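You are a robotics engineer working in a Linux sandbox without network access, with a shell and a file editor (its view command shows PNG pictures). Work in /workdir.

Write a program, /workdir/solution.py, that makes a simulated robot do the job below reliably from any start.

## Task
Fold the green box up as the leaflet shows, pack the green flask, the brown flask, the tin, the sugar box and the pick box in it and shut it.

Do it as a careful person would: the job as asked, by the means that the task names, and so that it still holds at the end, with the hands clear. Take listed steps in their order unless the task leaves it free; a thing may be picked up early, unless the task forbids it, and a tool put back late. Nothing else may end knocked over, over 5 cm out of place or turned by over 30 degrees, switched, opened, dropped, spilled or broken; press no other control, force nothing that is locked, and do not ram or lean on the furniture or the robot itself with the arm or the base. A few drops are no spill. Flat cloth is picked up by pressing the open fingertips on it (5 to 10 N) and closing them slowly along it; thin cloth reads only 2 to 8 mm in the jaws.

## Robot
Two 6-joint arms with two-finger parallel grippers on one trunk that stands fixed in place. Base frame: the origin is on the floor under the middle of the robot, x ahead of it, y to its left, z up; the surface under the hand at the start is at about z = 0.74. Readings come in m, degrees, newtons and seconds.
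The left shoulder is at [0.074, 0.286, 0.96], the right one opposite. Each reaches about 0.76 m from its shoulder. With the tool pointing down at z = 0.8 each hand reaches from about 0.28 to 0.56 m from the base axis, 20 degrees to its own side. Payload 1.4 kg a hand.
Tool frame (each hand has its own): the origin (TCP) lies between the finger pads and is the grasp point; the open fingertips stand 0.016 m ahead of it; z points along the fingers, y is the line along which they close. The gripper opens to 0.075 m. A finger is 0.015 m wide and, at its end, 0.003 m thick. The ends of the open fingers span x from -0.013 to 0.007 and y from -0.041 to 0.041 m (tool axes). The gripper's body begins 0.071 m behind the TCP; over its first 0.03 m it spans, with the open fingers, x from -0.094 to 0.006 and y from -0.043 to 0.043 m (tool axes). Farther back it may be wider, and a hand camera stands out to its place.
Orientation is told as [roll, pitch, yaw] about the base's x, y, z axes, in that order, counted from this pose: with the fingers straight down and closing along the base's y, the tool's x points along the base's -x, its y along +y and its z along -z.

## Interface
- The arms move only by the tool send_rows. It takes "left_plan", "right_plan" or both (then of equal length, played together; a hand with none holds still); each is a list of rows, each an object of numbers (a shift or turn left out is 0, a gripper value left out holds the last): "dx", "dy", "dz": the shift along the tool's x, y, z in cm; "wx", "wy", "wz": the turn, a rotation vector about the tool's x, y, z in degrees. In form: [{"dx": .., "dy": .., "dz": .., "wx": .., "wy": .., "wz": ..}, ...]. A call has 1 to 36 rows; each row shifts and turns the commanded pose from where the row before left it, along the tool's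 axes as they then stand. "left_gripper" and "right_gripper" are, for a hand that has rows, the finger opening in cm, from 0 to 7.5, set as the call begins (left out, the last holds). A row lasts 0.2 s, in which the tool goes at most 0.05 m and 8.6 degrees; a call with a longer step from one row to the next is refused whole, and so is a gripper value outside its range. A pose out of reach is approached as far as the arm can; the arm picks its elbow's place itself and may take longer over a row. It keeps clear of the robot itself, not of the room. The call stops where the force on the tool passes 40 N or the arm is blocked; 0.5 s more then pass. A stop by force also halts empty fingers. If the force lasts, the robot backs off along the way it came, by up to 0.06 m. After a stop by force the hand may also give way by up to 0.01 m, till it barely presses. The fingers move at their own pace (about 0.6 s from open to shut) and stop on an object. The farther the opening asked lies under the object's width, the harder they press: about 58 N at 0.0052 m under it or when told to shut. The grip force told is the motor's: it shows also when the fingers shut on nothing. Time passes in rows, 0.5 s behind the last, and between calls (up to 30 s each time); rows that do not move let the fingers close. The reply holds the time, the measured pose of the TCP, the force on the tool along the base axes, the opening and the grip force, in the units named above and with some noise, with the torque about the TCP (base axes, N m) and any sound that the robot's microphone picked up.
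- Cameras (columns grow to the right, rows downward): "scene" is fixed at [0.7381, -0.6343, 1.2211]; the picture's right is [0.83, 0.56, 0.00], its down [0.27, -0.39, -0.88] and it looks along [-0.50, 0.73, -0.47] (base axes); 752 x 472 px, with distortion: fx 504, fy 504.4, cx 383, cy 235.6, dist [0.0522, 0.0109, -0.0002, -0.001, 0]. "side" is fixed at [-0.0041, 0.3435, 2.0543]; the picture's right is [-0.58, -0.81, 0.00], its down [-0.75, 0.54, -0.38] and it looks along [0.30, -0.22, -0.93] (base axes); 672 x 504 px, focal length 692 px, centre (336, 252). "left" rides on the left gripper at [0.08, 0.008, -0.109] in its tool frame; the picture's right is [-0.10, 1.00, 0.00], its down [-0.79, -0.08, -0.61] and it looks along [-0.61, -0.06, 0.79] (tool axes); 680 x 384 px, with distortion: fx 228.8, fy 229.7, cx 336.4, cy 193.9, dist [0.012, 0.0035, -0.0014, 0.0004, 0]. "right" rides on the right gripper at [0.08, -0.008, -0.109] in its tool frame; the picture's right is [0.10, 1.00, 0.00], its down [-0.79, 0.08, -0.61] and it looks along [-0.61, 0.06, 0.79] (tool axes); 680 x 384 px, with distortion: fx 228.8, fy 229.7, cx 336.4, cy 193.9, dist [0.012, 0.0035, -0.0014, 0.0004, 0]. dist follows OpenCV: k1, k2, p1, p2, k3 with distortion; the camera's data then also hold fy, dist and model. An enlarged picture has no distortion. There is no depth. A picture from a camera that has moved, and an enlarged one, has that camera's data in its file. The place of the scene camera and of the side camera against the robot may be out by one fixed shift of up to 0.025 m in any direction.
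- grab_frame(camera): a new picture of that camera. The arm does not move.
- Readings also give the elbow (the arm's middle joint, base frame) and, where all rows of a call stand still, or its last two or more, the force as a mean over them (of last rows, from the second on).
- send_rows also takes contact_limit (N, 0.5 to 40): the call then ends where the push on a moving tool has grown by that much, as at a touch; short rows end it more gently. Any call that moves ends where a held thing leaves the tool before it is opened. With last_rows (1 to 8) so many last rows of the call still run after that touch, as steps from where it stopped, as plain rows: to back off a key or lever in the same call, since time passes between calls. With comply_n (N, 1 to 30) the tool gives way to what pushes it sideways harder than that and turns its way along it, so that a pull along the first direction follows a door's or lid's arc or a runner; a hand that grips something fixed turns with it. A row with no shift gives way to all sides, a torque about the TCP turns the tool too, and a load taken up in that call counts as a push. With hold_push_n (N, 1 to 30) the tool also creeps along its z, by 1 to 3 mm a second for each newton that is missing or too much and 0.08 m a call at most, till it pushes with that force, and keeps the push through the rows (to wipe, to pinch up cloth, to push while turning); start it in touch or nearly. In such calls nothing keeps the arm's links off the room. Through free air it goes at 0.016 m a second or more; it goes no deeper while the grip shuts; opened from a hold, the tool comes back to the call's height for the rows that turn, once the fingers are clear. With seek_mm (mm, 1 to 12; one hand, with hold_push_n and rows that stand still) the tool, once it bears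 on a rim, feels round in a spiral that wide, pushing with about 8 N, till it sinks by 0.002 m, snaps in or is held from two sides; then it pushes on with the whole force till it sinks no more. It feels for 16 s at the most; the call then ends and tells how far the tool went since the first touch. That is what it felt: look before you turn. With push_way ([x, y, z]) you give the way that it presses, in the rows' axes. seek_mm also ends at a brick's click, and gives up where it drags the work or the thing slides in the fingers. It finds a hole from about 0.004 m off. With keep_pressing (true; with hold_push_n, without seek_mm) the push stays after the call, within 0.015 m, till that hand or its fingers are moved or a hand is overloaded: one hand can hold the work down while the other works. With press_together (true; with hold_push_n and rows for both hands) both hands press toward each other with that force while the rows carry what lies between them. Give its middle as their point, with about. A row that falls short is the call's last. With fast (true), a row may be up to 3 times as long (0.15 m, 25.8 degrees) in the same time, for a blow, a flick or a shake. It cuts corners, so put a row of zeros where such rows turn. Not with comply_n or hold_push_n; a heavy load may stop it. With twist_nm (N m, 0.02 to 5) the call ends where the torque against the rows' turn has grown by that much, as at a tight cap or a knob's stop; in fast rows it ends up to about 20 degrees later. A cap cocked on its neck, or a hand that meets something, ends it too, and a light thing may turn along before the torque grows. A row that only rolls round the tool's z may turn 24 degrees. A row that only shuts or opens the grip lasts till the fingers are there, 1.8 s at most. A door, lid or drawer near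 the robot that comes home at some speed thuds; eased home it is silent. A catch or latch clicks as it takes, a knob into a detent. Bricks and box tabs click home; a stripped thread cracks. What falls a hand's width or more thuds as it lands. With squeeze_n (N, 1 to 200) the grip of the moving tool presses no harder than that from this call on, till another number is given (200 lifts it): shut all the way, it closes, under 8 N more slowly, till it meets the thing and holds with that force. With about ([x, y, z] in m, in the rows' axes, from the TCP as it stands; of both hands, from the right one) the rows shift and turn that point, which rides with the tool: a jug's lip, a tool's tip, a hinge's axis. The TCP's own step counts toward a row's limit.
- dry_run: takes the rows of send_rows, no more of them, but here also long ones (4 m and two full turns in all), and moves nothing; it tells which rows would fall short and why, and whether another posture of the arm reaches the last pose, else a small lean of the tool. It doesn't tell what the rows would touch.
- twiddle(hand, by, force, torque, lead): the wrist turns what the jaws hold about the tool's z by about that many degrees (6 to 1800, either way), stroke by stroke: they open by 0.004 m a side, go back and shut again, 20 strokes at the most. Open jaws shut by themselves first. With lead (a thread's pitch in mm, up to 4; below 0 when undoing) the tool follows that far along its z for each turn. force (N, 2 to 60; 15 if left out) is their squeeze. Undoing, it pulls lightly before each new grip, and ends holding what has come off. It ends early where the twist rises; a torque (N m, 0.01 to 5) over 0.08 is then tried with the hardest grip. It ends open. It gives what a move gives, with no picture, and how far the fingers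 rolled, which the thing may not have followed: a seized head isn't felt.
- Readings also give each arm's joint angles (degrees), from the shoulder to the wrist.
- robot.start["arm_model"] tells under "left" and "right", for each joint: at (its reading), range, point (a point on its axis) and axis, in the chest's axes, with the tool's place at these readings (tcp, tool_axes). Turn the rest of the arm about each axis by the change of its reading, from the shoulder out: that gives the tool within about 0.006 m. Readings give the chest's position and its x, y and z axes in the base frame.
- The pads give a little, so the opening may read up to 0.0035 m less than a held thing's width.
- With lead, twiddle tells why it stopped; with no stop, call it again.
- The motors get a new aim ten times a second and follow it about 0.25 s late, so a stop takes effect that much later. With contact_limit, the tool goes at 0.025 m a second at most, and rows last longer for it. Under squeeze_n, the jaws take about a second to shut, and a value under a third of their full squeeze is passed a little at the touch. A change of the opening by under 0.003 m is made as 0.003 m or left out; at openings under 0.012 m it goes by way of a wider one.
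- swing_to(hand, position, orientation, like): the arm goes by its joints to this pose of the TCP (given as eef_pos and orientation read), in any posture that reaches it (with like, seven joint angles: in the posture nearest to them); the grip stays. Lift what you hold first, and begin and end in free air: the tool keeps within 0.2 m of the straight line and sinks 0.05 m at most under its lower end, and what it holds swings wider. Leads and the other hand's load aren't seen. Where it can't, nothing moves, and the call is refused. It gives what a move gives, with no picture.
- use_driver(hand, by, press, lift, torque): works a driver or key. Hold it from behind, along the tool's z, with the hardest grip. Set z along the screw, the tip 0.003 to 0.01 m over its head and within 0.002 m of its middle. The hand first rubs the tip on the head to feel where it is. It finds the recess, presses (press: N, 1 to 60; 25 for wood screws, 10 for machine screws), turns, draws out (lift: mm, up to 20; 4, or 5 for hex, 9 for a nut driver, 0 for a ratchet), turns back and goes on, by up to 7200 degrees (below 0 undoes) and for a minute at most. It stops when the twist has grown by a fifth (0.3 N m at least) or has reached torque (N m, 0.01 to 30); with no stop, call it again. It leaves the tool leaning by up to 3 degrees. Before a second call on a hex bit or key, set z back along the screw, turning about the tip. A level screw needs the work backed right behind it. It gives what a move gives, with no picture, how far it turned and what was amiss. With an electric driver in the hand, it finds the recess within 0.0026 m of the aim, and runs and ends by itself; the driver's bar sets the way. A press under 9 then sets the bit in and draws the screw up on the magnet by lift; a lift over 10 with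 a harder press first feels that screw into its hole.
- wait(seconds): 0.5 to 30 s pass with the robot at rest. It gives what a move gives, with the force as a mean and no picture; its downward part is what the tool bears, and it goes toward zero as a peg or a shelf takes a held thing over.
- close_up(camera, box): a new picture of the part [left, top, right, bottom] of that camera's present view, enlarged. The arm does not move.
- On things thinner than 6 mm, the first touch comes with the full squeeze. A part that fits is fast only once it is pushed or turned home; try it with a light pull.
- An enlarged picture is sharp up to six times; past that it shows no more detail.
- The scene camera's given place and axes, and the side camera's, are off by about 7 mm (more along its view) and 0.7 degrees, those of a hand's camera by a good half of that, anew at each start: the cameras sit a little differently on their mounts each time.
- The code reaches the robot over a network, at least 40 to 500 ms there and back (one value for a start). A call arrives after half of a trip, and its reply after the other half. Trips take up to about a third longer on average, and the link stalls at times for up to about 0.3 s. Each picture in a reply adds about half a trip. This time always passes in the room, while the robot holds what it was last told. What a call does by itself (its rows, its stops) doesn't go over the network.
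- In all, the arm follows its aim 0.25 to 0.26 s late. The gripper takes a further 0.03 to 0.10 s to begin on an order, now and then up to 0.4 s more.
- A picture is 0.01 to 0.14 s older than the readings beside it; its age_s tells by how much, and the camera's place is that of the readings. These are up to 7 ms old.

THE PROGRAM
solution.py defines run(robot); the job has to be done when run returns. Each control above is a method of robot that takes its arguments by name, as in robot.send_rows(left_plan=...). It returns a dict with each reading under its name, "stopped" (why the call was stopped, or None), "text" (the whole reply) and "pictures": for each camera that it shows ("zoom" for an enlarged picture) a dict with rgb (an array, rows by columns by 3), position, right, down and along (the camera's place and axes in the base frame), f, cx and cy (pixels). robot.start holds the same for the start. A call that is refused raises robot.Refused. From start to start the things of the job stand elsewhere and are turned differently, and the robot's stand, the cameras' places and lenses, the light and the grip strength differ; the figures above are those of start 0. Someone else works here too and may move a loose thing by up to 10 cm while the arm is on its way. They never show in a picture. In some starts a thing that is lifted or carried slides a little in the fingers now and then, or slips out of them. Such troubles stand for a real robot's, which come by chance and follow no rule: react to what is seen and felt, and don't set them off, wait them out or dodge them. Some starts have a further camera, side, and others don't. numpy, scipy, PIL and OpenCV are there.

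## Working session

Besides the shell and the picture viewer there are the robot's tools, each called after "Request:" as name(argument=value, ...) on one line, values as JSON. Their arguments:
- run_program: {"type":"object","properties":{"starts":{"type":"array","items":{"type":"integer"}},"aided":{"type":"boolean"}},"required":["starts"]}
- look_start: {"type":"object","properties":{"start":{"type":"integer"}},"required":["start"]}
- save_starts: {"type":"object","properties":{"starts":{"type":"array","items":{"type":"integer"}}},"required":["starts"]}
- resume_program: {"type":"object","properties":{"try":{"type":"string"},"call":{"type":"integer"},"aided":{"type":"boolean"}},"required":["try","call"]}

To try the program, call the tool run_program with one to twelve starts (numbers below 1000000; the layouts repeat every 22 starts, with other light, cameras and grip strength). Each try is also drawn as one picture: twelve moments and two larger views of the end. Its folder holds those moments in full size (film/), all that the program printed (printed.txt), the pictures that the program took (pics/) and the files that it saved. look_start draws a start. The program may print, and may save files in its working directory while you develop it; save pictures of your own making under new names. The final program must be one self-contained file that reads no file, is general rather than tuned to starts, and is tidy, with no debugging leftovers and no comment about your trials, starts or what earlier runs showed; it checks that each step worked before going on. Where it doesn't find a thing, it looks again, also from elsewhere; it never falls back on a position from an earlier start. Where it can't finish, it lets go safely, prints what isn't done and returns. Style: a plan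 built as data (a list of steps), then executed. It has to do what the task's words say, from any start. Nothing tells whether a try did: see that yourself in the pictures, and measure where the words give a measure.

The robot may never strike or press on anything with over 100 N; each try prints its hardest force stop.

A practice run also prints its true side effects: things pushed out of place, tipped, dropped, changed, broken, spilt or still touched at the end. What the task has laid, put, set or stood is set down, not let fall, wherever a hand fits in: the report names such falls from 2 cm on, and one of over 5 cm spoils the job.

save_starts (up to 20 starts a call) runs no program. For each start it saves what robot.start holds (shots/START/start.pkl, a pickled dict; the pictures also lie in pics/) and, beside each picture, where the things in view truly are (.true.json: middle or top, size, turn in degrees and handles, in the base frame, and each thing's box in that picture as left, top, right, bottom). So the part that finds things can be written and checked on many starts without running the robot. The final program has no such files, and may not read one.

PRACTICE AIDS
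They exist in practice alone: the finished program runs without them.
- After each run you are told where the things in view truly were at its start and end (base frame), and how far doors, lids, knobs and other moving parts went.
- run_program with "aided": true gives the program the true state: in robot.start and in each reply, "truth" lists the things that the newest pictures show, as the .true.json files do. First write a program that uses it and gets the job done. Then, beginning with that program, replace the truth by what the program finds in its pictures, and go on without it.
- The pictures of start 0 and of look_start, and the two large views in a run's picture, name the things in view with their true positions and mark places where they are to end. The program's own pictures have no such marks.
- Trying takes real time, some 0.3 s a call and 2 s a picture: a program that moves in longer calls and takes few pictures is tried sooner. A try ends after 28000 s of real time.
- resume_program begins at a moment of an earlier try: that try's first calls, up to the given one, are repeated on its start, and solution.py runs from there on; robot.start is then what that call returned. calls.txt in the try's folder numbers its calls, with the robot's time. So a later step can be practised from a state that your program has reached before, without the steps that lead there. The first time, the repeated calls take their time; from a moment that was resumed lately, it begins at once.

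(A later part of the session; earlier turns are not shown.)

Request:
run_program(starts=[1034,1035,1036,1037,1038,1039,1040,1041,1042,1043,1044,1045])

```text
start 1034: the program ran to its end; ended at 1512 s after 601 calls; force stops 0; side effects: none; picture: runs/114_start1034/film.png
truly, at the start (base frame, m): green box middle [0.371, 0.251, 0.741], turned -179.0 degrees; green flask middle [0.387, -0.256, 0.758], turned -86.0 degrees; green box inside top [0.371, 0.249, 0.743], turned -179.0 degrees; brown flask middle [0.311, -0.262, 0.758], turned -86.0 degrees; tin middle [0.519, -0.201, 0.757], turned -86.0 degrees; sugar box middle [0.526, -0.291, 0.758], turned -86.0 degrees; pick box middle [0.456, -0.251, 0.757], turned -86.0 degrees; green box right lid wing middle [0.251, 0.035, 0.741], turned to 0.0 degrees (shut 90.0, open 0.0); green box lid middle [0.373, 0.04, 0.741], turned to 0.0 degrees (shut 90.0, open 0.0); green box right back ear middle [0.239, 0.142, 0.741], turned to 0.0 degrees (shut 90.0, open 0.0); green box lid flap middle [0.374, -0.059, 0.741], turned to 0.0 degrees (shut 90.0, open 0.0); green box back wall middle [0.372, 0.143, 0.741], turned to -0.0 degrees (shut 90.0, open 0.0); green box left lid wing middle [0.496, 0.038, 0.741], turned to 0.0 degrees (shut 90.0, open 0.0); green box right side middle [0.238, 0.25, 0.741], turned to 0.0 degrees (shut 90.0, open 0.0); kit goods board middle [0.418, -0.254, 0.744], turned -86.0 degrees; green box left back ear middle [0.505, 0.145, 0.741], turned to 0.0 degrees (shut 90.0, open 0.0)
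truly, at the end (base frame, m): green box middle [0.423, 0.266, 0.741], turned -179.0 degrees; green flask middle [0.489, 0.261, 0.753], turned 91.0 degrees; green box inside top [0.423, 0.264, 0.743], turned -179.0 degrees; brown flask middle [0.441, 0.262, 0.753], turned 91.0 degrees; tin middle [0.391, 0.294, 0.752], turned -173.0 degrees; sugar box middle [0.393, 0.233, 0.753], turned -92.0 degrees; pick box middle [0.346, 0.262, 0.752], turned -88.0 degrees; green box right front ear middle [0.345, 0.343, 0.768], turned to 89.6 degrees (shut 90.0, open 0.0); green box wall top middle [0.422, 0.344, 0.794], turned to 92.0 degrees (shut 90.0, open 0.0); green box front wall middle [0.422, 0.348, 0.768], turned to 89.5 degrees (shut 90.0, open 0.0); green box inner wall middle [0.422, 0.34, 0.768], turned to 87.3 degrees (shut 90.0, open 0.0); green box lid flap middle [0.422, 0.336, 0.771], turned to 87.0 degrees (shut 90.0, open 0.0); kit goods board middle [0.418, -0.254, 0.744], turned -86.0 degrees; green box right lid wing middle [0.322, 0.26, 0.773], turned to 92.4 degrees (shut 90.0, open 0.0); green box right side middle [0.317, 0.264, 0.768], turned to 90.0 degrees (shut 90.0, open 0.0); green box lid middle [0.424, 0.259, 0.794], turned to 92.8 degrees (shut 90.0, open 0.0)
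truly, parts that move: green box right lid wing turns from 90 (shut) to 0 (open) degrees: 0 at the start, 0 to 155.9 on the way, 92.4 at the end; green box lid turns from 90 (shut) to 0 (open) degrees: 0 at the start, -0.8 to 93.2 on the way, 92.8 at the end; green box right back ear turns from 90 (shut) to 0 (open) degrees: 0 at the start, -30.3 to 161 on the way, 90 at the end; green box lid flap turns from 90 (shut) to 0 (open) degrees: 0 at the start, 0 to 122.6 on the way, 87 at the end; green box back wall turns from 90 (shut) to 0 (open) degrees: -0 at the start, -0 to 90.6 on the way, 87.7 at the end; green box left lid wing turns from 90 (shut) to 0 (open) degrees: 0 at the start, 0 to 158.1 on the way, 93.6 at the end; green box right side turns from 90 (shut) to 0 (open) degrees: 0 at the start, 0 to 147.8 on the way, 90 at the end; green box left back ear turns from 90 (shut) to 0 (open) degrees: 0 at the start, -22.1 to 160.4 on the way, 93.6 at the end

start 1035: the program ran to its end; ended at 1682 s after 725 calls; force stops 0; side effects: none; picture: runs/114_start1035/film.png
truly, at the start (base frame, m): green box middle [0.437, 0.349, 0.741], turned 171.0 degrees; green flask middle [0.524, -0.191, 0.758], turned 76.0 degrees; green box inside top [0.437, 0.347, 0.743], turned 171.0 degrees; brown flask middle [0.598, -0.209, 0.758], turned 76.0 degrees; tin middle [0.381, -0.201, 0.757], turned 76.0 degrees; sugar box middle [0.403, -0.113, 0.758], turned 76.0 degrees; pick box middle [0.457, -0.173, 0.757], turned 76.0 degrees; green box right lid wing middle [0.282, 0.157, 0.741], turned to 0.0 degrees (shut 90.0, open 0.0); green box lid flap middle [0.388, 0.043, 0.741], turned to 0.0 degrees (shut 90.0, open 0.0); green box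 lid middle [0.403, 0.141, 0.741], turned to 0.0 degrees (shut 90.0, open 0.0); green box right back ear middle [0.289, 0.264, 0.741], turned to 0.0 degrees (shut 90.0, open 0.0); green box back wall middle [0.42, 0.242, 0.741], turned to -0.0 degrees (shut 90.0, open 0.0); green box left lid wing middle [0.524, 0.118, 0.741], turned to 0.0 degrees (shut 90.0, open 0.0); kit goods board middle [0.494, -0.182, 0.744], turned 76.0 degrees; green box left back ear middle [0.551, 0.222, 0.741], turned to 0.0 degrees (shut 90.0, open 0.0); green box right side middle [0.306, 0.371, 0.741], turned to 0.0 degrees (shut 90.0, open 0.0)
truly, at the end (base frame, m): green box middle [0.41, 0.282, 0.741], turned -179.0 degrees; green flask middle [0.474, 0.288, 0.753], turned -89.0 degrees; green box inside top [0.41, 0.28, 0.743], turned -179.0 degrees; brown flask middle [0.425, 0.288, 0.753], turned -91.0 degrees; tin middle [0.378, 0.25, 0.752], turned -12.0 degrees; sugar box middle [0.377, 0.319, 0.753], turned -89.0 degrees; pick box middle [0.333, 0.282, 0.752], turned -89.0 degrees; green box right front ear middle [0.332, 0.359, 0.768], turned to 89.6 degrees (shut 90.0, open 0.0); green box wall top middle [0.409, 0.36, 0.794], turned to 94.7 degrees (shut 90.0, open 0.0); green box front wall middle [0.409, 0.363, 0.768], turned to 89.5 degrees (shut 90.0, open 0.0); green box inner wall middle [0.409, 0.356, 0.768], turned to 84.9 degrees (shut 90.0, open 0.0); green box lid flap middle [0.409, 0.352, 0.766], turned to 84.6 degrees (shut 90.0, open 0.0); green box right side middle [0.303, 0.28, 0.768], turned to 89.9 degrees (shut 90.0, open 0.0); green box right lid wing middle [0.307, 0.276, 0.771], turned to 88.1 degrees (shut 90.0, open 0.0); green box lid middle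 [0.41, 0.275, 0.791], turned to 94.7 degrees (shut 90.0, open 0.0); green box left front ear middle [0.486, 0.361, 0.768], turned to 89.6 degrees (shut 90.0, open 0.0)
truly, parts that move: green box right lid wing turns from 90 (shut) to 0 (open) degrees: 0 at the start, 0 to 147.4 on the way, 88.1 at the end; green box lid flap turns from 90 (shut) to 0 (open) degrees: 0 at the start, -0.1 to 114.3 on the way, 84.6 at the end; green box lid turns from 90 (shut) to 0 (open) degrees: 0 at the start, -0.7 to 94.7 on the way, 94.7 at the end; green box right back ear turns from 90 (shut) to 0 (open) degrees: 0 at the start, -24.8 to 160.3 on the way, 89.5 at the end; green box back wall turns from 90 (shut) to 0 (open) degrees: -0 at the start, -0.1 to 90.6 on the way, 87.8 at the end; green box left lid wing turns from 90 (shut) to 0 (open) degrees: 0 at the start, 0 to 158.1 on the way, 93.8 at the end; green box left back ear turns from 90 (shut) to 0 (open) degrees: 0 at the start, -20.5 to 161.2 on the way, 94.1 at the end; green box right side turns from 90 (shut) to 0 (open) degrees: 0 at the start, 0 to 146.3 on the way, 89.9 at the end
Trying to pack the green flask: the fingers do not get round the green flask

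start 1036: the program ran to its end; ended at 784 s after 342 calls; force stops 0; side effects: kit box flap is still touched; picture: runs/114_start1036/film.png
truly, at the start (base frame, m): green box middle [0.402, 0.261, 0.741], turned -168.0 degrees; green flask middle [0.377, -0.189, 0.758], turned -90.0 degrees; green box inside top [0.403, 0.259, 0.743], turned -168.0 degrees; brown flask middle [0.301, -0.189, 0.758], turned -90.0 degrees; tin middle [0.513, -0.145, 0.757], turned -90.0 degrees; sugar box middle [0.513, -0.235, 0.758], turned -90.0 degrees; pick box middle [0.446, -0.19, 0.757], turned -90.0 degrees; green box right back ear middle [0.295, 0.127, 0.741], turned to 0.0 degrees (shut 90.0, open 0.0); green box right side middle [0.272, 0.232, 0.741], turned to 0.0 degrees (shut 90.0, open 0.0); green box right lid wing middle [0.328, 0.025, 0.741], turned to 0.0 degrees (shut 90.0, open 0.0); green box back wall middle [0.425, 0.155, 0.741], turned to -0.0 degrees (shut 90.0, open 0.0); green box lid middle [0.447, 0.054, 0.741], turned to 0.0 degrees (shut 90.0, open 0.0); green box right front ear middle [0.249, 0.337, 0.741], turned to -0.0 degrees (shut 90.0, open 0.0); green box lid flap middle [0.468, -0.042, 0.741], turned to 0.0 degrees (shut 90.0, open 0.0); green box front wall middle [0.379, 0.367, 0.741], turned to -0.0 degrees (shut 90.0, open 0.0); green box left back ear middle [0.555, 0.184, 0.741], turned to 0.0 degrees (shut 90.0, open 0.0)
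truly, at the end (base frame, m): green box middle [0.394, 0.348, 0.742], turned 179.0 degrees; green flask middle [0.377, -0.189, 0.758], turned -90.0 degrees; green box inside top [0.394, 0.347, 0.743], turned 179.0 degrees; brown flask middle [0.301, -0.189, 0.758], turned -90.0 degrees; tin middle [0.513, -0.145, 0.757], turned -90.0 degrees; sugar box middle [0.513, -0.235, 0.758], turned -90.0 degrees; pick box middle [0.446, -0.19, 0.757], turned -90.0 degrees; green box lid flap middle [0.391, 0.039, 0.741], turned to -0.1 degrees (shut 90.0, open 0.0); green box right lid wing middle [0.269, 0.135, 0.742], turned to 0.1 degrees (shut 90.0, open 0.0); green box lid middle [0.392, 0.137, 0.742], turned to -0.0 degrees (shut 90.0, open 0.0); green box wall top middle [0.395, 0.427, 0.795], turned to 90.1 degrees (shut 90.0, open 0.0); green box right front ear middle [0.317, 0.428, 0.768], turned to 89.6 degrees (shut 90.0, open 0.0); green box back wall middle [0.393, 0.24, 0.742], turned to -0.0 degrees (shut 90.0, open 0.0); green box left lid wing middle [0.514, 0.132, 0.742], turned to 0.1 degrees (shut 90.0, open 0.0); green box front wall middle [0.395, 0.43, 0.768], turned to 89.5 degrees (shut 90.0, open 0.0); green box inner wall middle [0.395, 0.423, 0.768], turned to 89.2 degrees (shut 90.0, open 0.0)
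truly, parts that move: green box right back ear turns from 90 (shut) to 0 (open) degrees: 0 at the start, -23.3 to 159.7 on the way, 94.7 at the end; green box right side turns from 90 (shut) to 0 (open) degrees: 0 at the start, 0 to 146 on the way, 89.3 at the end; green box right lid wing turns from 90 (shut) to 0 (open) degrees: 0 at the start, 0 to 0.1 on the way, 0.1 at the end; green box back wall turns from 90 (shut) to 0 (open) degrees: -0 at the start, -0.4 to 0.1 on the way, -0 at the end; green box lid turns from 90 (shut) to 0 (open) degrees: 0 at the start, 0 to 0.8 on the way, -0 at the end; green box right front ear turns from 90 (shut) to 0 (open) degrees: -0 at the start, -23.1 to 146.2 on the way, 89.6 at the end; green box lid flap turns from 90 (shut) to 0 (open) degrees: 0 at the start, -0.1 to 0.1 on the way, -0.1 at the end; green box front wall turns from 90 (shut) to 0 (open) degrees: -0 at the start, -0.1 to 91 on the way, 89.5 at the end
Trying to fold the far wing in: right hand out of reach, approached as far as the arm can: row 5 (row 5: the arm would meet the robot's body; short by 0.033 m and 6.0 degrees)
Backing off: right hand out of reach, approached as far as the arm can: row 3 (row 3: the arm would meet the robot's body; short by 0.004 m and 1.0 degrees)
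Trying to fold the far wing in: right hand out of reach, approached as far as the arm can: row 1 (row 1: the arm would meet the robot's body; short by 0.004 m and 1.0 degrees)
Backing off: right hand out of reach, approached as far as the arm can: row 4 (row 4: the arm would meet the robot's body; short by 0.023 m and 1.0 degrees)
Trying to fold the far wing in: right hand out of reach, approached as far as the arm can: row 1 (row 1: the arm would meet the robot's body; short by 0.004 m and 1.0 degrees)
Backing off: right hand out of reach, approached as far as the arm can: row 4 (row 4: the arm would meet the robot's body; short by 0.024 m and 1.0 degrees)
Trying to fold the far wing in: right hand out of reach, approached as far as the arm can: row 1 (row 1: the arm would meet the robot's body; short by 0.003 m and 1.0 degrees)
Backing off: right hand out of reach, approached as far as the arm can: row 3 (row 3: the arm would meet the robot's body; short by 0.003 m and 1.0 degrees)
Trying to fold the far wing in: right hand out of reach, approached as far as the arm can: row 1 (row 1: the arm would meet the robot's body; short by 0.004 m and 1.0 degrees)
Backing off: right hand out of reach, approached as far as the arm can: row 3 (row 3: the arm would meet the robot's body; short by 0.004 m and 1.0 degrees)
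Trying to fold the far wing in: right hand out of reach, approached as far as the arm can: row 1 (row 1: the arm would meet the robot's body; short by 0.003 m and 1.0 degrees)
Not done: fold the far wing in; fold the near wing in; fold the flap in; fold the back wall up; raise the lid; pack the green flask; pack the brown flask; pack the tin; pack the sugar box; pack the pick box; see that all the goods lie in the box; shut the lid
Backing off: right hand out of reach, approached as far as the arm can: row 1 (row 1: the arm would meet the robot's body; short by 0.004 m and 1.0 degrees)

start 1037: the program ran to its end; ended at 1498 s after 651 calls; force stops 0; side effects: none; picture: runs/114_start1037/film.png
truly, at the start (base frame, m): green box middle [0.463, 0.248, 0.741], turned -177.0 degrees; green flask middle [0.427, -0.189, 0.758], turned -90.0 degrees; green box inside top [0.463, 0.247, 0.743], turned -177.0 degrees; brown flask middle [0.351, -0.189, 0.758], turned -90.0 degrees; tin middle [0.563, -0.145, 0.757], turned -90.0 degrees; sugar box middle [0.563, -0.235, 0.758], turned -90.0 degrees; pick box middle [0.496, -0.19, 0.757], turned -90.0 degrees; green box right back ear middle [0.336, 0.134, 0.741], turned to 0.0 degrees (shut 90.0, open 0.0); green box right lid wing middle [0.352, 0.028, 0.741], turned to 0.0 degrees (shut 90.0, open 0.0); green box right side middle [0.33, 0.242, 0.741], turned to 0.0 degrees (shut 90.0, open 0.0); green box back wall middle [0.469, 0.14, 0.741], turned to -0.0 degrees (shut 90.0, open 0.0); green box lid middle [0.474, 0.037, 0.741], turned to 0.0 degrees (shut 90.0, open 0.0); green box right front ear middle [0.325, 0.349, 0.741], turned to -0.0 degrees (shut 90.0, open 0.0); green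 box lid flap middle [0.479, -0.061, 0.741], turned to 0.0 degrees (shut 90.0, open 0.0); green box front wall middle [0.458, 0.356, 0.741], turned to -0.0 degrees (shut 90.0, open 0.0); green box left back ear middle [0.601, 0.148, 0.741], turned to 0.0 degrees (shut 90.0, open 0.0)
truly, at the end (base frame, m): green box middle [0.428, 0.274, 0.741], turned 180.0 degrees; green flask middle [0.496, 0.274, 0.753], turned 89.0 degrees; green box inside top [0.428, 0.273, 0.743], turned 180.0 degrees; brown flask middle [0.449, 0.274, 0.753], turned 87.0 degrees; tin middle [0.397, 0.308, 0.752], turned -171.0 degrees; sugar box middle [0.398, 0.246, 0.753], turned -92.0 degrees; pick box middle [0.352, 0.277, 0.752], turned 90.0 degrees; green box right front ear middle [0.351, 0.353, 0.768], turned to 89.6 degrees (shut 90.0, open 0.0); green box wall top middle [0.428, 0.353, 0.794], turned to 91.2 degrees (shut 90.0, open 0.0); green box front wall middle [0.428, 0.356, 0.768], turned to 89.5 degrees (shut 90.0, open 0.0); green box inner wall middle [0.428, 0.349, 0.768], turned to 88.0 degrees (shut 90.0, open 0.0); green box lid flap middle [0.428, 0.345, 0.766], turned to 86.8 degrees (shut 90.0, open 0.0); green box right side middle [0.321, 0.275, 0.768], turned to 89.7 degrees (shut 90.0, open 0.0); green box right lid wing middle [0.325, 0.271, 0.771], turned to 88.1 degrees (shut 90.0, open 0.0); kit goods board middle [0.458, -0.19, 0.744], turned -90.0 degrees; green box lid middle [0.428, 0.269, 0.791], turned to 93.2 degrees (shut 90.0, open 0.0)
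truly, parts that move: green box right back ear turns from 90 (shut) to 0 (open) degrees: 0 at the start, -15.7 to 159 on the way, 91.5 at the end; green box right lid wing turns from 90 (shut) to 0 (open) degrees: 0 at the start, 0 to 146.4 on the way, 88.1 at the end; green box right side turns from 90 (shut) to 0 (open) degrees: 0 at the start, 0 to 143.2 on the way, 89.7 at the end; green box back wall turns from 90 (shut) to 0 (open) degrees: -0 at the start, -0.5 to 90.6 on the way, 89.3 at the end; green box lid turns from 90 (shut) to 0 (open) degrees: 0 at the start, -0.7 to 93.4 on the way, 93.2 at the end; green box right front ear turns from 90 (shut) to 0 (open) degrees: -0 at the start, -14.9 to 146.1 on the way, 89.6 at the end; green box lid flap turns from 90 (shut) to 0 (open) degrees: 0 at the start, 0 to 120 on the way, 86.8 at the end; green box front wall turns from 90 (shut) to 0 (open) degrees: -0 at the start, -0.1 to 91.3 on the way, 89.5 at the end
Trying to pack the brown flask: stopped in row 7 (left hand): the held thing left the tool; the commanded pose is now the measured one
Trying to pack the pick box: stopped in row 11 (left hand): the held thing left the tool; the commanded pose is now the measured one

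start 1038: the program ran to its end; ended at 885 s after 342 calls; force stops 0; side effects: kit box flap is still touched; picture: runs/114_start1038/film.png
truly, at the start (base frame, m): green box middle [0.366, 0.305, 0.741], turned 168.0 degrees; green flask middle [0.525, -0.222, 0.758], turned 115.0 degrees; green box inside top [0.365, 0.303, 0.743], turned 168.0 degrees; brown flask middle [0.594, -0.19, 0.758], turned 115.0 degrees; tin middle [0.42, -0.319, 0.757], turned 115.0 degrees; sugar box middle [0.383, -0.238, 0.758], turned 115.0 degrees; pick box middle [0.462, -0.25, 0.757], turned 115.0 degrees; green box lid middle [0.32, 0.099, 0.741], turned to 0.0 degrees (shut 90.0, open 0.0); green box back wall middle [0.342, 0.199, 0.741], turned to -0.0 degrees (shut 90.0, open 0.0); green box right lid wing middle [0.2, 0.122, 0.741], turned to 0.0 degrees (shut 90.0, open 0.0); green box lid flap middle [0.299, 0.002, 0.741], turned to 0.0 degrees (shut 90.0, open 0.0); green box right back ear middle [0.213, 0.229, 0.741], turned to 0.0 degrees (shut 90.0, open 0.0); green box left lid wing middle [0.439, 0.069, 0.741], turned to 0.0 degrees (shut 90.0, open 0.0); green box left back ear middle [0.472, 0.171, 0.741], turned to 0.0 degrees (shut 90.0, open 0.0); green box right side middle [0.236, 0.334, 0.741], turned to 0.0 degrees (shut 90.0, open 0.0); green box left side middle [0.496, 0.276, 0.741], turned to 0.0 degrees (shut 90.0, open 0.0)
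truly, at the end (base frame, m): green box middle [0.376, 0.351, 0.742], turned -179.0 degrees; green flask middle [0.525, -0.222, 0.758], turned 115.0 degrees; green box inside top [0.376, 0.349, 0.743], turned -179.0 degrees; brown flask middle [0.594, -0.19, 0.758], turned 115.0 degrees; tin middle [0.42, -0.319, 0.757], turned 115.0 degrees; sugar box middle [0.383, -0.238, 0.758], turned 115.0 degrees; pick box middle [0.462, -0.25, 0.757], turned 115.0 degrees; green box lid flap middle [0.379, 0.041, 0.741], turned to -0.0 degrees (shut 90.0, open 0.0); green box right lid wing middle [0.256, 0.135, 0.742], turned to 0.1 degrees (shut 90.0, open 0.0); green box lid middle [0.378, 0.14, 0.742], turned to -0.0 degrees (shut 90.0, open 0.0); green box wall top middle [0.375, 0.429, 0.795], turned to 87.9 degrees (shut 90.0, open 0.0); green box right front ear middle [0.297, 0.428, 0.768], turned to 89.6 degrees (shut 90.0, open 0.0); green box back wall middle [0.377, 0.243, 0.742], turned to -0.0 degrees (shut 90.0, open 0.0); green box left lid wing middle [0.501, 0.138, 0.742], turned to 0.1 degrees (shut 90.0, open 0.0); green box front wall middle [0.375, 0.433, 0.768], turned to 89.5 degrees (shut 90.0, open 0.0); green box inner wall middle [0.375, 0.426, 0.769], turned to 91.4 degrees (shut 90.0, open 0.0)
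truly, parts that move: green box lid turns from 90 (shut) to 0 (open) degrees: 0 at the start, 0 to 1.2 on the way, -0 at the end; green box back wall turns from 90 (shut) to 0 (open) degrees: -0 at the start, -0.3 to -0 on the way, -0 at the end; green box right lid wing turns from 90 (shut) to 0 (open) degrees: 0 at the start, 0 to 0.1 on the way, 0.1 at the end; green box lid flap turns from 90 (shut) to 0 (open) degrees: 0 at the start, 0 to 0.1 on the way, -0 at the end; green box right back ear turns from 90 (shut) to 0 (open) degrees: 0 at the start, -23.7 to 165.4 on the way, 97.7 at the end; green box left lid wing turns from 90 (shut) to 0 (open) degrees: 0 at the start, 0 to 0.1 on the way, 0.1 at the end; green box left back ear turns from 90 (shut) to 0 (open) degrees: 0 at the start, -24.4 to 161.1 on the way, 95.4 at the end; green box right side turns from 90 (shut) to 0 (open) degrees: 0 at the start, 0 to 145.7 on the way, 89.1 at the end
Trying to fold the far wing in: right hand out of reach, approached as far as the arm can: row 6 (row 6: the arm would meet the robot's body; short by 0.033 m and 6.0 degrees)
Trying to fold the far wing in: right hand out of reach, approached as far as the arm can: row 6 (row 6: the arm would meet the robot's body; short by 0.009 m and 1.0 degrees)
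Backing off: right hand out of reach, approached as far as the arm can: row 4 (row 4: the arm would meet the robot's body; short by 0.023 m and 1.0 degrees)
Trying to fold the far wing in: right hand out of reach, approached as far as the arm can: row 2 (row 2: the arm would meet the robot's body; short by 0.029 m and 1.0 degrees)
Backing off: right hand out of reach, approached as far as the arm can: row 4 (row 4: the arm would meet the robot's body; short by 0.022 m and 1.0 degrees)
Trying to fold the far wing in: right hand out of reach, approached as far as the arm can: row 1 (row 1: the arm would meet the robot's body; short by 0.004 m and 1.0 degrees)
Backing off: right hand out of reach, approached as far as the arm can: row 3 (row 3: the arm would meet the robot's body; short by 0.004 m and 1.0 degrees)
Trying to fold the far wing in: right hand out of reach, approached as far as the arm can: row 1 (row 1: the arm would meet the robot's body; short by 0.004 m and 1.0 degrees)
Backing off: right hand out of reach, approached as far as the arm can: row 1 (row 1: the arm would meet the robot's body; short by 0.003 m and 1.0 degrees)
Trying to fold the far wing in: right hand out of reach, approached as far as the arm can: row 1 (row 1: the arm would meet the robot's body; short by 0.004 m and 1.0 degrees)
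Not done: fold the far wing in; fold the near wing in; fold the flap in; fold the back wall up; raise the lid; pack the green flask; pack the brown flask; pack the tin; pack the sugar box; pack the pick box; see that all the goods lie in the box; shut the lid
Backing off: right hand out of reach, approached as far as the arm can: row 3 (row 3: the arm would meet the robot's body; short by 0.004 m and 1.0 degrees)

start 1039: the program ran to its end; ended at 1599 s after 595 calls; force stops 1, the hardest at 40 N; side effects: none; picture: runs/114_start1039/film.png
truly, at the start (base frame, m): green box middle [0.377, 0.145, 0.741], turned 174.0 degrees; green flask middle [0.343, -0.379, 0.758], turned -93.0 degrees; green box inside top [0.377, 0.143, 0.743], turned 174.0 degrees; brown flask middle [0.267, -0.375, 0.758], turned -93.0 degrees; tin middle [0.481, -0.341, 0.757], turned -93.0 degrees; sugar box middle [0.477, -0.431, 0.758], turned -93.0 degrees; pick box middle [0.412, -0.383, 0.757], turned -93.0 degrees; kit goods board middle [0.374, -0.381, 0.744], turned -93.0 degrees; green box right back ear middle [0.233, 0.053, 0.741], turned to 0.0 degrees (shut 90.0, open 0.0); green box right lid wing middle [0.231, -0.055, 0.741], turned to 0.0 degrees (shut 90.0, open 0.0); green box back wall middle [0.365, 0.037, 0.741], turned to -0.0 degrees (shut 90.0, open 0.0); green box lid middle [0.353, -0.065, 0.741], turned to 0.0 degrees (shut 90.0, open 0.0); green box right side middle [0.245, 0.159, 0.741], turned to 0.0 degrees (shut 90.0, open 0.0); green box lid flap middle [0.342, -0.163, 0.741], turned to 0.0 degrees (shut 90.0, open 0.0); green box left back ear middle [0.497, 0.023, 0.741], turned to 0.0 degrees (shut 90.0, open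 0.0); green box left lid wing middle [0.474, -0.082, 0.741], turned to 0.0 degrees (shut 90.0, open 0.0)
truly, at the end (base frame, m): green box middle [0.404, 0.283, 0.741], turned -178.0 degrees; green flask middle [0.471, 0.29, 0.753], turned -88.0 degrees; green box inside top [0.404, 0.281, 0.743], turned -178.0 degrees; brown flask middle [0.423, 0.288, 0.753], turned -90.0 degrees; tin middle [0.376, 0.253, 0.752], turned 180.0 degrees; sugar box middle [0.37, 0.318, 0.753], turned 91.0 degrees; pick box middle [0.33, 0.282, 0.752], turned -88.0 degrees; green box right front ear middle [0.324, 0.358, 0.768], turned to 89.6 degrees (shut 90.0, open 0.0); green box wall top middle [0.401, 0.361, 0.794], turned to 93.8 degrees (shut 90.0, open 0.0); kit goods board middle [0.374, -0.381, 0.744], turned -93.0 degrees; green box front wall middle [0.401, 0.364, 0.768], turned to 89.5 degrees (shut 90.0, open 0.0); green box lid flap middle [0.401, 0.353, 0.772], turned to 87.3 degrees (shut 90.0, open 0.0); green box inner wall middle [0.401, 0.357, 0.768], turned to 85.4 degrees (shut 90.0, open 0.0); green box right lid wing middle [0.303, 0.275, 0.774], turned to 92.5 degrees (shut 90.0, open 0.0); green box right side middle [0.298, 0.278, 0.768], turned to 89.8 degrees (shut 90.0, open 0.0); green box lid middle [0.404, 0.275, 0.794], turned to 92.4 degrees (shut 90.0, open 0.0)
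truly, parts that move: green box right back ear turns from 90 (shut) to 0 (open) degrees: 0 at the start, -26 to 162.8 on the way, 90.5 at the end; green box right lid wing turns from 90 (shut) to 0 (open) degrees: 0 at the start, 0 to 155.8 on the way, 92.5 at the end; green box back wall turns from 90 (shut) to 0 (open) degrees: -0 at the start, -0.1 to 90.6 on the way, 87.7 at the end; green box lid turns from 90 (shut) to 0 (open) degrees: 0 at the start, -0.7 to 93.7 on the way, 92.4 at the end; green box right side turns from 90 (shut) to 0 (open) degrees: 0 at the start, 0 to 146.2 on the way, 89.8 at the end; green box lid flap turns from 90 (shut) to 0 (open) degrees: 0 at the start, 0 to 124.8 on the way, 87.3 at the end; green box left back ear turns from 90 (shut) to 0 (open) degrees: 0 at the start, -21.1 to 161.3 on the way, 94.4 at the end; green box left lid wing turns from 90 (shut) to 0 (open) degrees: 0 at the start, 0 to 153.7 on the way, 91.2 at the end
Trying to roll the front wall in and lock it: stopped in row 2 (left hand): the force on the tool passed its limit at 40 N (the readings are from after the stop); the commanded pose is now the measured one
Trying to pack the sugar box: the sugar box is not between the fingers

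start 1040: the program ran to its end; ended at 1483 s after 649 calls; force stops 0; side effects: none; picture: runs/114_start1040/film.png
truly, at the start (base frame, m): green box middle [0.463, 0.338, 0.741], turned 177.0 degrees; green flask middle [0.427, -0.089, 0.758], turned -90.0 degrees; green box inside top [0.463, 0.337, 0.743], turned 177.0 degrees; brown flask middle [0.351, -0.089, 0.758], turned -90.0 degrees; tin middle [0.563, -0.045, 0.757], turned -90.0 degrees; sugar box middle [0.563, -0.135, 0.758], turned -90.0 degrees; pick box middle [0.496, -0.09, 0.757], turned -90.0 degrees; green box right lid wing middle [0.331, 0.13, 0.741], turned to 0.0 degrees (shut 90.0, open 0.0); green box right back ear middle [0.325, 0.237, 0.741], turned to 0.0 degrees (shut 90.0, open 0.0); green box lid middle [0.453, 0.127, 0.741], turned to 0.0 degrees (shut 90.0, open 0.0); green box back wall middle [0.458, 0.23, 0.741], turned to -0.0 degrees (shut 90.0, open 0.0); green box right side middle [0.33, 0.345, 0.741], turned to 0.0 degrees (shut 90.0, open 0.0); green box lid flap middle [0.449, 0.029, 0.741], turned to 0.0 degrees (shut 90.0, open 0.0); green box left lid wing middle [0.576, 0.118, 0.741], turned to 0.0 degrees (shut 90.0, open 0.0); kit goods board middle [0.458, -0.09, 0.744], turned -90.0 degrees; green box right front ear middle [0.335, 0.452, 0.741], turned to -0.0 degrees (shut 90.0, open 0.0)
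truly, at the end (base frame, m): green box middle [0.431, 0.282, 0.741], turned -179.0 degrees; green flask middle [0.499, 0.281, 0.753], turned 91.0 degrees; green box inside top [0.431, 0.28, 0.743], turned -179.0 degrees; brown flask middle [0.453, 0.277, 0.753], turned 93.0 degrees; tin middle [0.401, 0.31, 0.752], turned -180.0 degrees; sugar box middle [0.403, 0.247, 0.753], turned -92.0 degrees; pick box middle [0.355, 0.281, 0.752], turned 92.0 degrees; green box right front ear middle [0.352, 0.358, 0.768], turned to 89.6 degrees (shut 90.0, open 0.0); green box wall top middle [0.429, 0.36, 0.794], turned to 91.3 degrees (shut 90.0, open 0.0); green box front wall middle [0.429, 0.364, 0.768], turned to 89.5 degrees (shut 90.0, open 0.0); green box inner wall middle [0.429, 0.357, 0.768], turned to 88.0 degrees (shut 90.0, open 0.0); green box lid flap middle [0.429, 0.352, 0.771], turned to 87.0 degrees (shut 90.0, open 0.0); green box right lid wing middle [0.33, 0.276, 0.773], turned to 92.7 degrees (shut 90.0, open 0.0); green box right side middle [0.325, 0.279, 0.768], turned to 90.0 degrees (shut 90.0, open 0.0); green box lid middle [0.431, 0.275, 0.794], turned to 92.7 degrees (shut 90.0, open 0.0); green box left front ear middle [0.506, 0.362, 0.768], turned to 89.6 degrees (shut 90.0, open 0.0)
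truly, parts that move: green box right lid wing turns from 90 (shut) to 0 (open) degrees: 0 at the start, 0 to 156.5 on the way, 92.7 at the end; green box right back ear turns from 90 (shut) to 0 (open) degrees: 0 at the start, -27.7 to 170 on the way, 90 at the end; green box lid turns from 90 (shut) to 0 (open) degrees: 0 at the start, -0.8 to 93.2 on the way, 92.7 at the end; green box back wall turns from 90 (shut) to 0 (open) degrees: -0 at the start, -0.5 to 90.6 on the way, 87.7 at the end; green box right side turns from 90 (shut) to 0 (open) degrees: 0 at the start, 0 to 147.3 on the way, 90 at the end; green box lid flap turns from 90 (shut) to 0 (open) degrees: 0 at the start, -0.1 to 117.5 on the way, 87 at the end; green box left lid wing turns from 90 (shut) to 0 (open) degrees: 0 at the start, 0 to 160.9 on the way, 95.1 at the end; green box right front ear turns from 90 (shut) to 0 (open) degrees: -0 at the start, -27.5 to 147.1 on the way, 89.6 at the end

start 1041: the program ran to its end; ended at 1124 s after 431 calls; force stops 0; side effects: none; picture: runs/114_start1041/film.png
truly, at the start (base frame, m): green box middle [0.499, 0.258, 0.741], turned -170.0 degrees; green flask middle [0.511, -0.27, 0.758], turned -115.0 degrees; green box inside top [0.499, 0.256, 0.743], turned -170.0 degrees; brown flask middle [0.442, -0.238, 0.758], turned -115.0 degrees; tin middle [0.653, -0.288, 0.757], turned -115.0 degrees; sugar box middle [0.614, -0.37, 0.758], turned -115.0 degrees; pick box middle [0.573, -0.3, 0.757], turned -115.0 degrees; green box right back ear middle [0.386, 0.129, 0.741], turned to 0.0 degrees (shut 90.0, open 0.0); green box right lid wing middle [0.414, 0.026, 0.741], turned to 0.0 degrees (shut 90.0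, open 0.0); green box right side middle [0.367, 0.235, 0.741], turned to 0.0 degrees (shut 90.0, open 0.0); green box back wall middle [0.517, 0.151, 0.741], turned to -0.0 degrees (shut 90.0, open 0.0); green box lid middle [0.535, 0.05, 0.741], turned to 0.0 degrees (shut 90.0, open 0.0); green box right front ear middle [0.349, 0.341, 0.741], turned to -0.0 degrees (shut 90.0, open 0.0); green box lid flap middle [0.551, -0.047, 0.741], turned to 0.0 degrees (shut 90.0, open 0.0); green box front wall middle [0.48, 0.365, 0.741], turned to -0.0 degrees (shut 90.0, open 0.0); green box wall top middle [0.475, 0.394, 0.741], turned to -0.0 degrees (shut 90.0, open 0.0)
truly, at the end (base frame, m): green box middle [0.388, 0.354, 0.742], turned -179.0 degrees; green flask middle [0.511, -0.27, 0.758], turned -115.0 degrees; green box inside top [0.388, 0.352, 0.743], turned -179.0 degrees; brown flask middle [0.442, -0.238, 0.758], turned -115.0 degrees; tin middle [0.653, -0.288, 0.757], turned -115.0 degrees; sugar box middle [0.614, -0.37, 0.758], turned -115.0 degrees; pick box middle [0.573, -0.3, 0.757], turned -115.0 degrees; green box lid flap middle [0.394, 0.044, 0.741], turned to -0.0 degrees (shut 90.0, open 0.0); green box right lid wing middle [0.27, 0.137, 0.742], turned to 0.0 degrees (shut 90.0, open 0.0); green box right front ear middle [0.309, 0.431, 0.768], turned to 89.6 degrees (shut 90.0, open 0.0); green box wall top middle [0.387, 0.433, 0.794], turned to 91.3 degrees (shut 90.0, open 0.0); green box front wall middle [0.387, 0.436, 0.768], turned to 89.5 degrees (shut 90.0, open 0.0); green box inner wall middle [0.387, 0.429, 0.768], turned to 87.9 degrees (shut 90.0, open 0.0); green box right side middle [0.281, 0.352, 0.768], turned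 to 89.7 degrees (shut 90.0, open 0.0); green box lid middle [0.392, 0.143, 0.742], turned to 0.0 degrees (shut 90.0, open 0.0); green box left front ear middle [0.464, 0.434, 0.768], turned to 89.6 degrees (shut 90.0, open 0.0)
truly, parts that move: green box right back ear turns from 90 (shut) to 0 (open) degrees: 0 at the start, -20.5 to 162.5 on the way, 96.4 at the end; green box right lid wing turns from 90 (shut) to 0 (open) degrees: 0 at the start, 0 to 0.1 on the way, 0 at the end; green box right side turns from 90 (shut) to 0 (open) degrees: 0 at the start, 0 to 144.7 on the way, 89.7 at the end; green box back wall turns from 90 (shut) to 0 (open) degrees: -0 at the start, -0.3 to 0.1 on the way, -0 at the end; green box lid turns from 90 (shut) to 0 (open) degrees: 0 at the start, -0.1 to 1.1 on the way, 0 at the end; green box right front ear turns from 90 (shut) to 0 (open) degrees: -0 at the start, -20.3 to 148.1 on the way, 89.6 at the end; green box lid flap turns from 90 (shut) to 0 (open) degrees: 0 at the start, -0.1 to 0.2 on the way, -0 at the end; green box front wall turns from 90 (shut) to 0 (open) degrees: -0 at the start, -0 to 90.7 on the way, 89.5 at the end
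Trying to fold the far wing in: the fold does not stay
Backing off: right hand out of reach, approached as far as the arm can: row 1 (row 1: the arm can't take that pose from this posture; short by 0.0 m and 4.0 degrees)
Trying to fold the far wing in: right hand out of reach, approached as far as the arm can: row 6 (row 6: the arm would meet the robot's body; short by 0.025 m and 4.0 degrees)
Backing off: right hand out of reach, approached as far as the arm can: row 1 (row 1: the arm would meet the robot's body; short by 0.008 m and 2.0 degrees)
Trying to fold the far wing in: right hand out of reach, approached as far as the arm can: row 1 (row 1: the arm would meet the robot's body; short by 0.005 m and 1.0 degrees)
Backing off: right hand out of reach, approached as far as the arm can: row 3 (row 3: the arm would meet the robot's body; short by 0.004 m and 1.0 degrees)
Trying to fold the far wing in: right hand out of reach, approached as far as the arm can: row 1 (row 1: the arm would meet the robot's body; short by 0.005 m and 1.0 degrees)
Backing off: right hand out of reach, approached as far as the arm can: row 4 (row 4: the arm would meet the robot's body; short by 0.017 m and 0.0 degrees)
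Trying to fold the far wing in: right hand out of reach, approached as far as the arm can: row 1 (row 1: the arm would meet the robot's body; short by 0.005 m and 1.0 degrees)
Backing off: right hand out of reach, approached as far as the arm can: row 4 (row 4: the arm would meet the robot's body; short by 0.018 m and 1.0 degrees)
Trying to fold the far wing in: right hand out of reach, approached as far as the arm can: row 1 (row 1: the arm would meet the robot's body; short by 0.005 m and 1.0 degrees)
Not done: fold the far wing in; fold the near wing in; fold the flap in; fold the back wall up; raise the lid; pack the green flask; pack the brown flask; pack the tin; pack the sugar box; pack the pick box; see that all the goods lie in the box; shut the lid
Backing off: right hand out of reach, approached as far as the arm can: row 1 (row 1: the arm would meet the robot's body; short by 0.005 m and 1.0 degrees)

start 1042: the program ran to its end; ended at 1539 s after 651 calls; force stops 0; side effects: none; picture: runs/114_start1042/film.png
truly, at the start (base frame, m): green box middle [0.434, 0.259, 0.741], turned -168.0 degrees; green flask middle [0.47, -0.28, 0.758], turned 101.0 degrees; green box inside top [0.435, 0.258, 0.743], turned -168.0 degrees; brown flask middle [0.545, -0.265, 0.758], turned 101.0 degrees; tin middle [0.346, -0.35, 0.757], turned 101.0 degrees; sugar box middle [0.328, -0.262, 0.758], turned 101.0 degrees; pick box middle [0.403, -0.293, 0.757], turned 101.0 degrees; green box right lid wing middle [0.358, 0.024, 0.741], turned to 0.0 degrees (shut 90.0, open 0.0); green box right back ear middle [0.326, 0.127, 0.741], turned to 0.0 degrees (shut 90.0, open 0.0); green box right side middle [0.304, 0.232, 0.741], turned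 to 0.0 degrees (shut 90.0, open 0.0); green box lid middle [0.477, 0.052, 0.741], turned to 0.0 degrees (shut 90.0, open 0.0); green box back wall middle [0.456, 0.153, 0.741], turned to -0.0 degrees (shut 90.0, open 0.0); green box lid flap middle [0.497, -0.044, 0.741], turned to 0.0 degrees (shut 90.0, open 0.0); kit goods board middle [0.44, -0.285, 0.744], turned 101.0 degrees; green box right front ear middle [0.282, 0.338, 0.741], turned to -0.0 degrees (shut 90.0, open 0.0); green box left lid wing middle [0.598, 0.074, 0.741], turned to 0.0 degrees (shut 90.0, open 0.0)
truly, at the end (base frame, m): green box middle [0.416, 0.294, 0.741], turned -178.0 degrees; green box inside top [0.416, 0.292, 0.743], turned -178.0 degrees; tin middle [0.383, 0.324, 0.752], turned 14.0 degrees; sugar box middle [0.386, 0.263, 0.753], turned 88.0 degrees; pick box middle [0.339, 0.29, 0.752], turned 92.0 degrees; green box right front ear middle [0.337, 0.37, 0.768], turned to 89.6 degrees (shut 90.0, open 0.0); green box wall top middle [0.414, 0.372, 0.795], turned to 88.1 degrees (shut 90.0, open 0.0); green box front wall middle [0.414, 0.375, 0.768], turned to 89.5 degrees (shut 90.0, open 0.0); kit goods board middle [0.44, -0.285, 0.744], turned 101.0 degrees; green box lid flap middle [0.414, 0.364, 0.772], turned to 87.7 degrees (shut 90.0, open 0.0); green box inner wall middle [0.414, 0.368, 0.769], turned to 91.1 degrees (shut 90.0, open 0.0); green box right lid wing middle [0.316, 0.287, 0.774], turned to 93.6 degrees (shut 90.0, open 0.0); green box right side middle [0.31, 0.29, 0.768], turned to 89.9 degrees (shut 90.0, open 0.0); green box lid middle [0.417, 0.287, 0.794], turned to 92.1 degrees (shut 90.0, open 0.0); green box left front ear middle [0.491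, 0.374, 0.768], turned to 89.6 degrees (shut 90.0, open 0.0); green box right back ear middle [0.342, 0.214, 0.768], turned to 92.8 degrees (shut 90.0, open 0.0)
truly, parts that move: green box right lid wing turns from 90 (shut) to 0 (open) degrees: 0 at the start, 0 to 157.9 on the way, 93.6 at the end; green box right back ear turns from 90 (shut) to 0 (open) degrees: 0 at the start, -27.6 to 161.3 on the way, 92.8 at the end; green box right side turns from 90 (shut) to 0 (open) degrees: 0 at the start, 0 to 147.1 on the way, 89.9 at the end; green box lid turns from 90 (shut) to 0 (open) degrees: 0 at the start, -0.8 to 92.1 on the way, 92.1 at the end; green box back wall turns from 90 (shut) to 0 (open) degrees: -0 at the start, -0.6 to 90.6 on the way, 87.9 at the end; green box lid flap turns from 90 (shut) to 0 (open) degrees: 0 at the start, -0.1 to 123.3 on the way, 87.7 at the end; green box right front ear turns from 90 (shut) to 0 (open) degrees: -0 at the start, -27.5 to 144.8 on the way, 89.6 at the end; green box left lid wing turns from 90 (shut) to 0 (open) degrees: 0 at the start, 0 to 150.3 on the way, 89.2 at the end

start 1043: the program ran to its end; ended at 1544 s after 630 calls; force stops 0; side effects: none; picture: runs/114_start1043/film.png
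truly, at the start (base frame, m): green box middle [0.418, 0.164, 0.741], turned 170.0 degrees; green flask middle [0.415, -0.408, 0.758], turned 9.0 degrees; green box inside top [0.417, 0.163, 0.743], turned 170.0 degrees; brown flask middle [0.426, -0.484, 0.758], turned 9.0 degrees; tin middle [0.351, -0.28, 0.757], turned 9.0 degrees; sugar box middle [0.44, -0.267, 0.758], turned 9.0 degrees; pick box middle [0.405, -0.34, 0.757], turned 9.0 degrees; green box right lid wing middle [0.261, -0.027, 0.741], turned to 0.0 degrees (shut 90.0, open 0.0); green box right back ear middle [0.268, 0.08, 0.741], turned to 0.0 degrees (shut 90.0, open 0.0); green box lid middle [0.382, -0.044, 0.741], turned to 0.0 degrees (shut 90.0, open 0.0); green box back wall middle [0.399, 0.057, 0.741], turned to -0.0 degrees (shut 90.0, open 0.0); green box lid flap middle [0.366, -0.141, 0.741], turned to 0.0 degrees (shut 90.0, open 0.0); green box right side middle [0.286, 0.186, 0.741], turned to 0.0 degrees (shut 90.0, open 0.0); kit goods board middle [0.411, -0.378, 0.744], turned 9.0 degrees; green box left lid wing middle [0.502, -0.068, 0.741], turned to 0.0 degrees (shut 90.0, open 0.0); green box left back ear middle [0.531, 0.036, 0.741], turned to 0.0 degrees (shut 90.0, open 0.0)
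truly, at the end (base frame, m): green box middle [0.4, 0.271, 0.741], turned 179.0 degrees; green flask middle [0.47, 0.274, 0.753], turned -91.0 degrees; green box inside top [0.4, 0.27, 0.743], turned 179.0 degrees; brown flask middle [0.418, 0.272, 0.753], turned -91.0 degrees; tin middle [0.369, 0.24, 0.752], turned -78.0 degrees; sugar box middle [0.368, 0.305, 0.753], turned -88.0 degrees; pick box middle [0.323, 0.273, 0.752], turned -91.0 degrees; green box right front ear middle [0.324, 0.351, 0.768], turned to 89.6 degrees (shut 90.0, open 0.0); green box wall top middle [0.401, 0.35, 0.794], turned to 94.8 degrees (shut 90.0, open 0.0); green box front wall middle [0.401, 0.353, 0.768], turned to 89.5 degrees (shut 90.0, open 0.0); green box inner wall middle [0.401, 0.346, 0.768], turned to 84.5 degrees (shut 90.0, open 0.0); green box lid flap middle [0.401, 0.341, 0.766], turned to 85.0 degrees (shut 90.0, open 0.0); kit goods board middle [0.411, -0.378, 0.744], turned 9.0 degrees; green box right side middle [0.294, 0.272, 0.768], turned to 89.8 degrees (shut 90.0, open 0.0); green box right lid wing middle [0.298, 0.268, 0.771], turned to 88.7 degrees (shut 90.0, open 0.0); green box lid middle [0.4, 0.264, 0.791], turned to 94.7 degrees (shut 90.0, open 0.0)
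truly, parts that move: green box right lid wing turns from 90 (shut) to 0 (open) degrees: 0 at the start, 0 to 150.4 on the way, 88.7 at the end; green box right back ear turns from 90 (shut) to 0 (open) degrees: 0 at the start, -19.9 to 159.1 on the way, 89.5 at the end; green box lid turns from 90 (shut) to 0 (open) degrees: 0 at the start, -0.8 to 94.7 on the way, 94.7 at the end; green box back wall turns from 90 (shut) to 0 (open) degrees: -0 at the start, -0.6 to 90.6 on the way, 87.7 at the end; green box lid flap turns from 90 (shut) to 0 (open) degrees: 0 at the start, -0.1 to 118.9 on the way, 85 at the end; green box right side turns from 90 (shut) to 0 (open) degrees: 0 at the start, 0 to 144.6 on the way, 89.8 at the end; green box left lid wing turns from 90 (shut) to 0 (open) degrees: 0 at the start, 0 to 147.4 on the way, 87.3 at the end; green box left back ear turns from 90 (shut) to 0 (open) degrees: 0 at the start, -26.2 to 168.1 on the way, 98.3 at the end

start 1044: the program ran to its end; ended at 239 s after 115 calls; force stops 0; side effects: none; picture: runs/114_start1044/film.png
truly, at the start (base frame, m): green box middle [0.34, 0.255, 0.741], turned 177.0 degrees; green flask middle [0.439, -0.24, 0.758], turned 103.0 degrees; green box inside top [0.34, 0.253, 0.743], turned 177.0 degrees; brown flask middle [0.513, -0.224, 0.758], turned 103.0 degrees; tin middle [0.316, -0.313, 0.757], turned 103.0 degrees; sugar box middle [0.296, -0.225, 0.758], turned 103.0 degrees; pick box middle [0.372, -0.255, 0.757], turned 103.0 degrees; green box right lid wing middle [0.207, 0.046, 0.741], turned to 0.0 degrees (shut 90.0, open 0.0); green box lid middle [0.33, 0.044, 0.741], turned to 0.0 degrees (shut 90.0, open 0.0); green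 box right back ear middle [0.202, 0.153, 0.741], turned to 0.0 degrees (shut 90.0, open 0.0); green box back wall middle [0.335, 0.146, 0.741], turned to -0.0 degrees (shut 90.0, open 0.0); green box lid flap middle [0.325, -0.055, 0.741], turned to 0.0 degrees (shut 90.0, open 0.0); green box right side middle [0.207, 0.261, 0.741], turned to 0.0 degrees (shut 90.0, open 0.0); green box left lid wing middle [0.452, 0.035, 0.741], turned to 0.0 degrees (shut 90.0, open 0.0); green box left back ear middle [0.468, 0.141, 0.741], turned to 0.0 degrees (shut 90.0, open 0.0); green box left side middle [0.473, 0.248, 0.741], turned to 0.0 degrees (shut 90.0, open 0.0)
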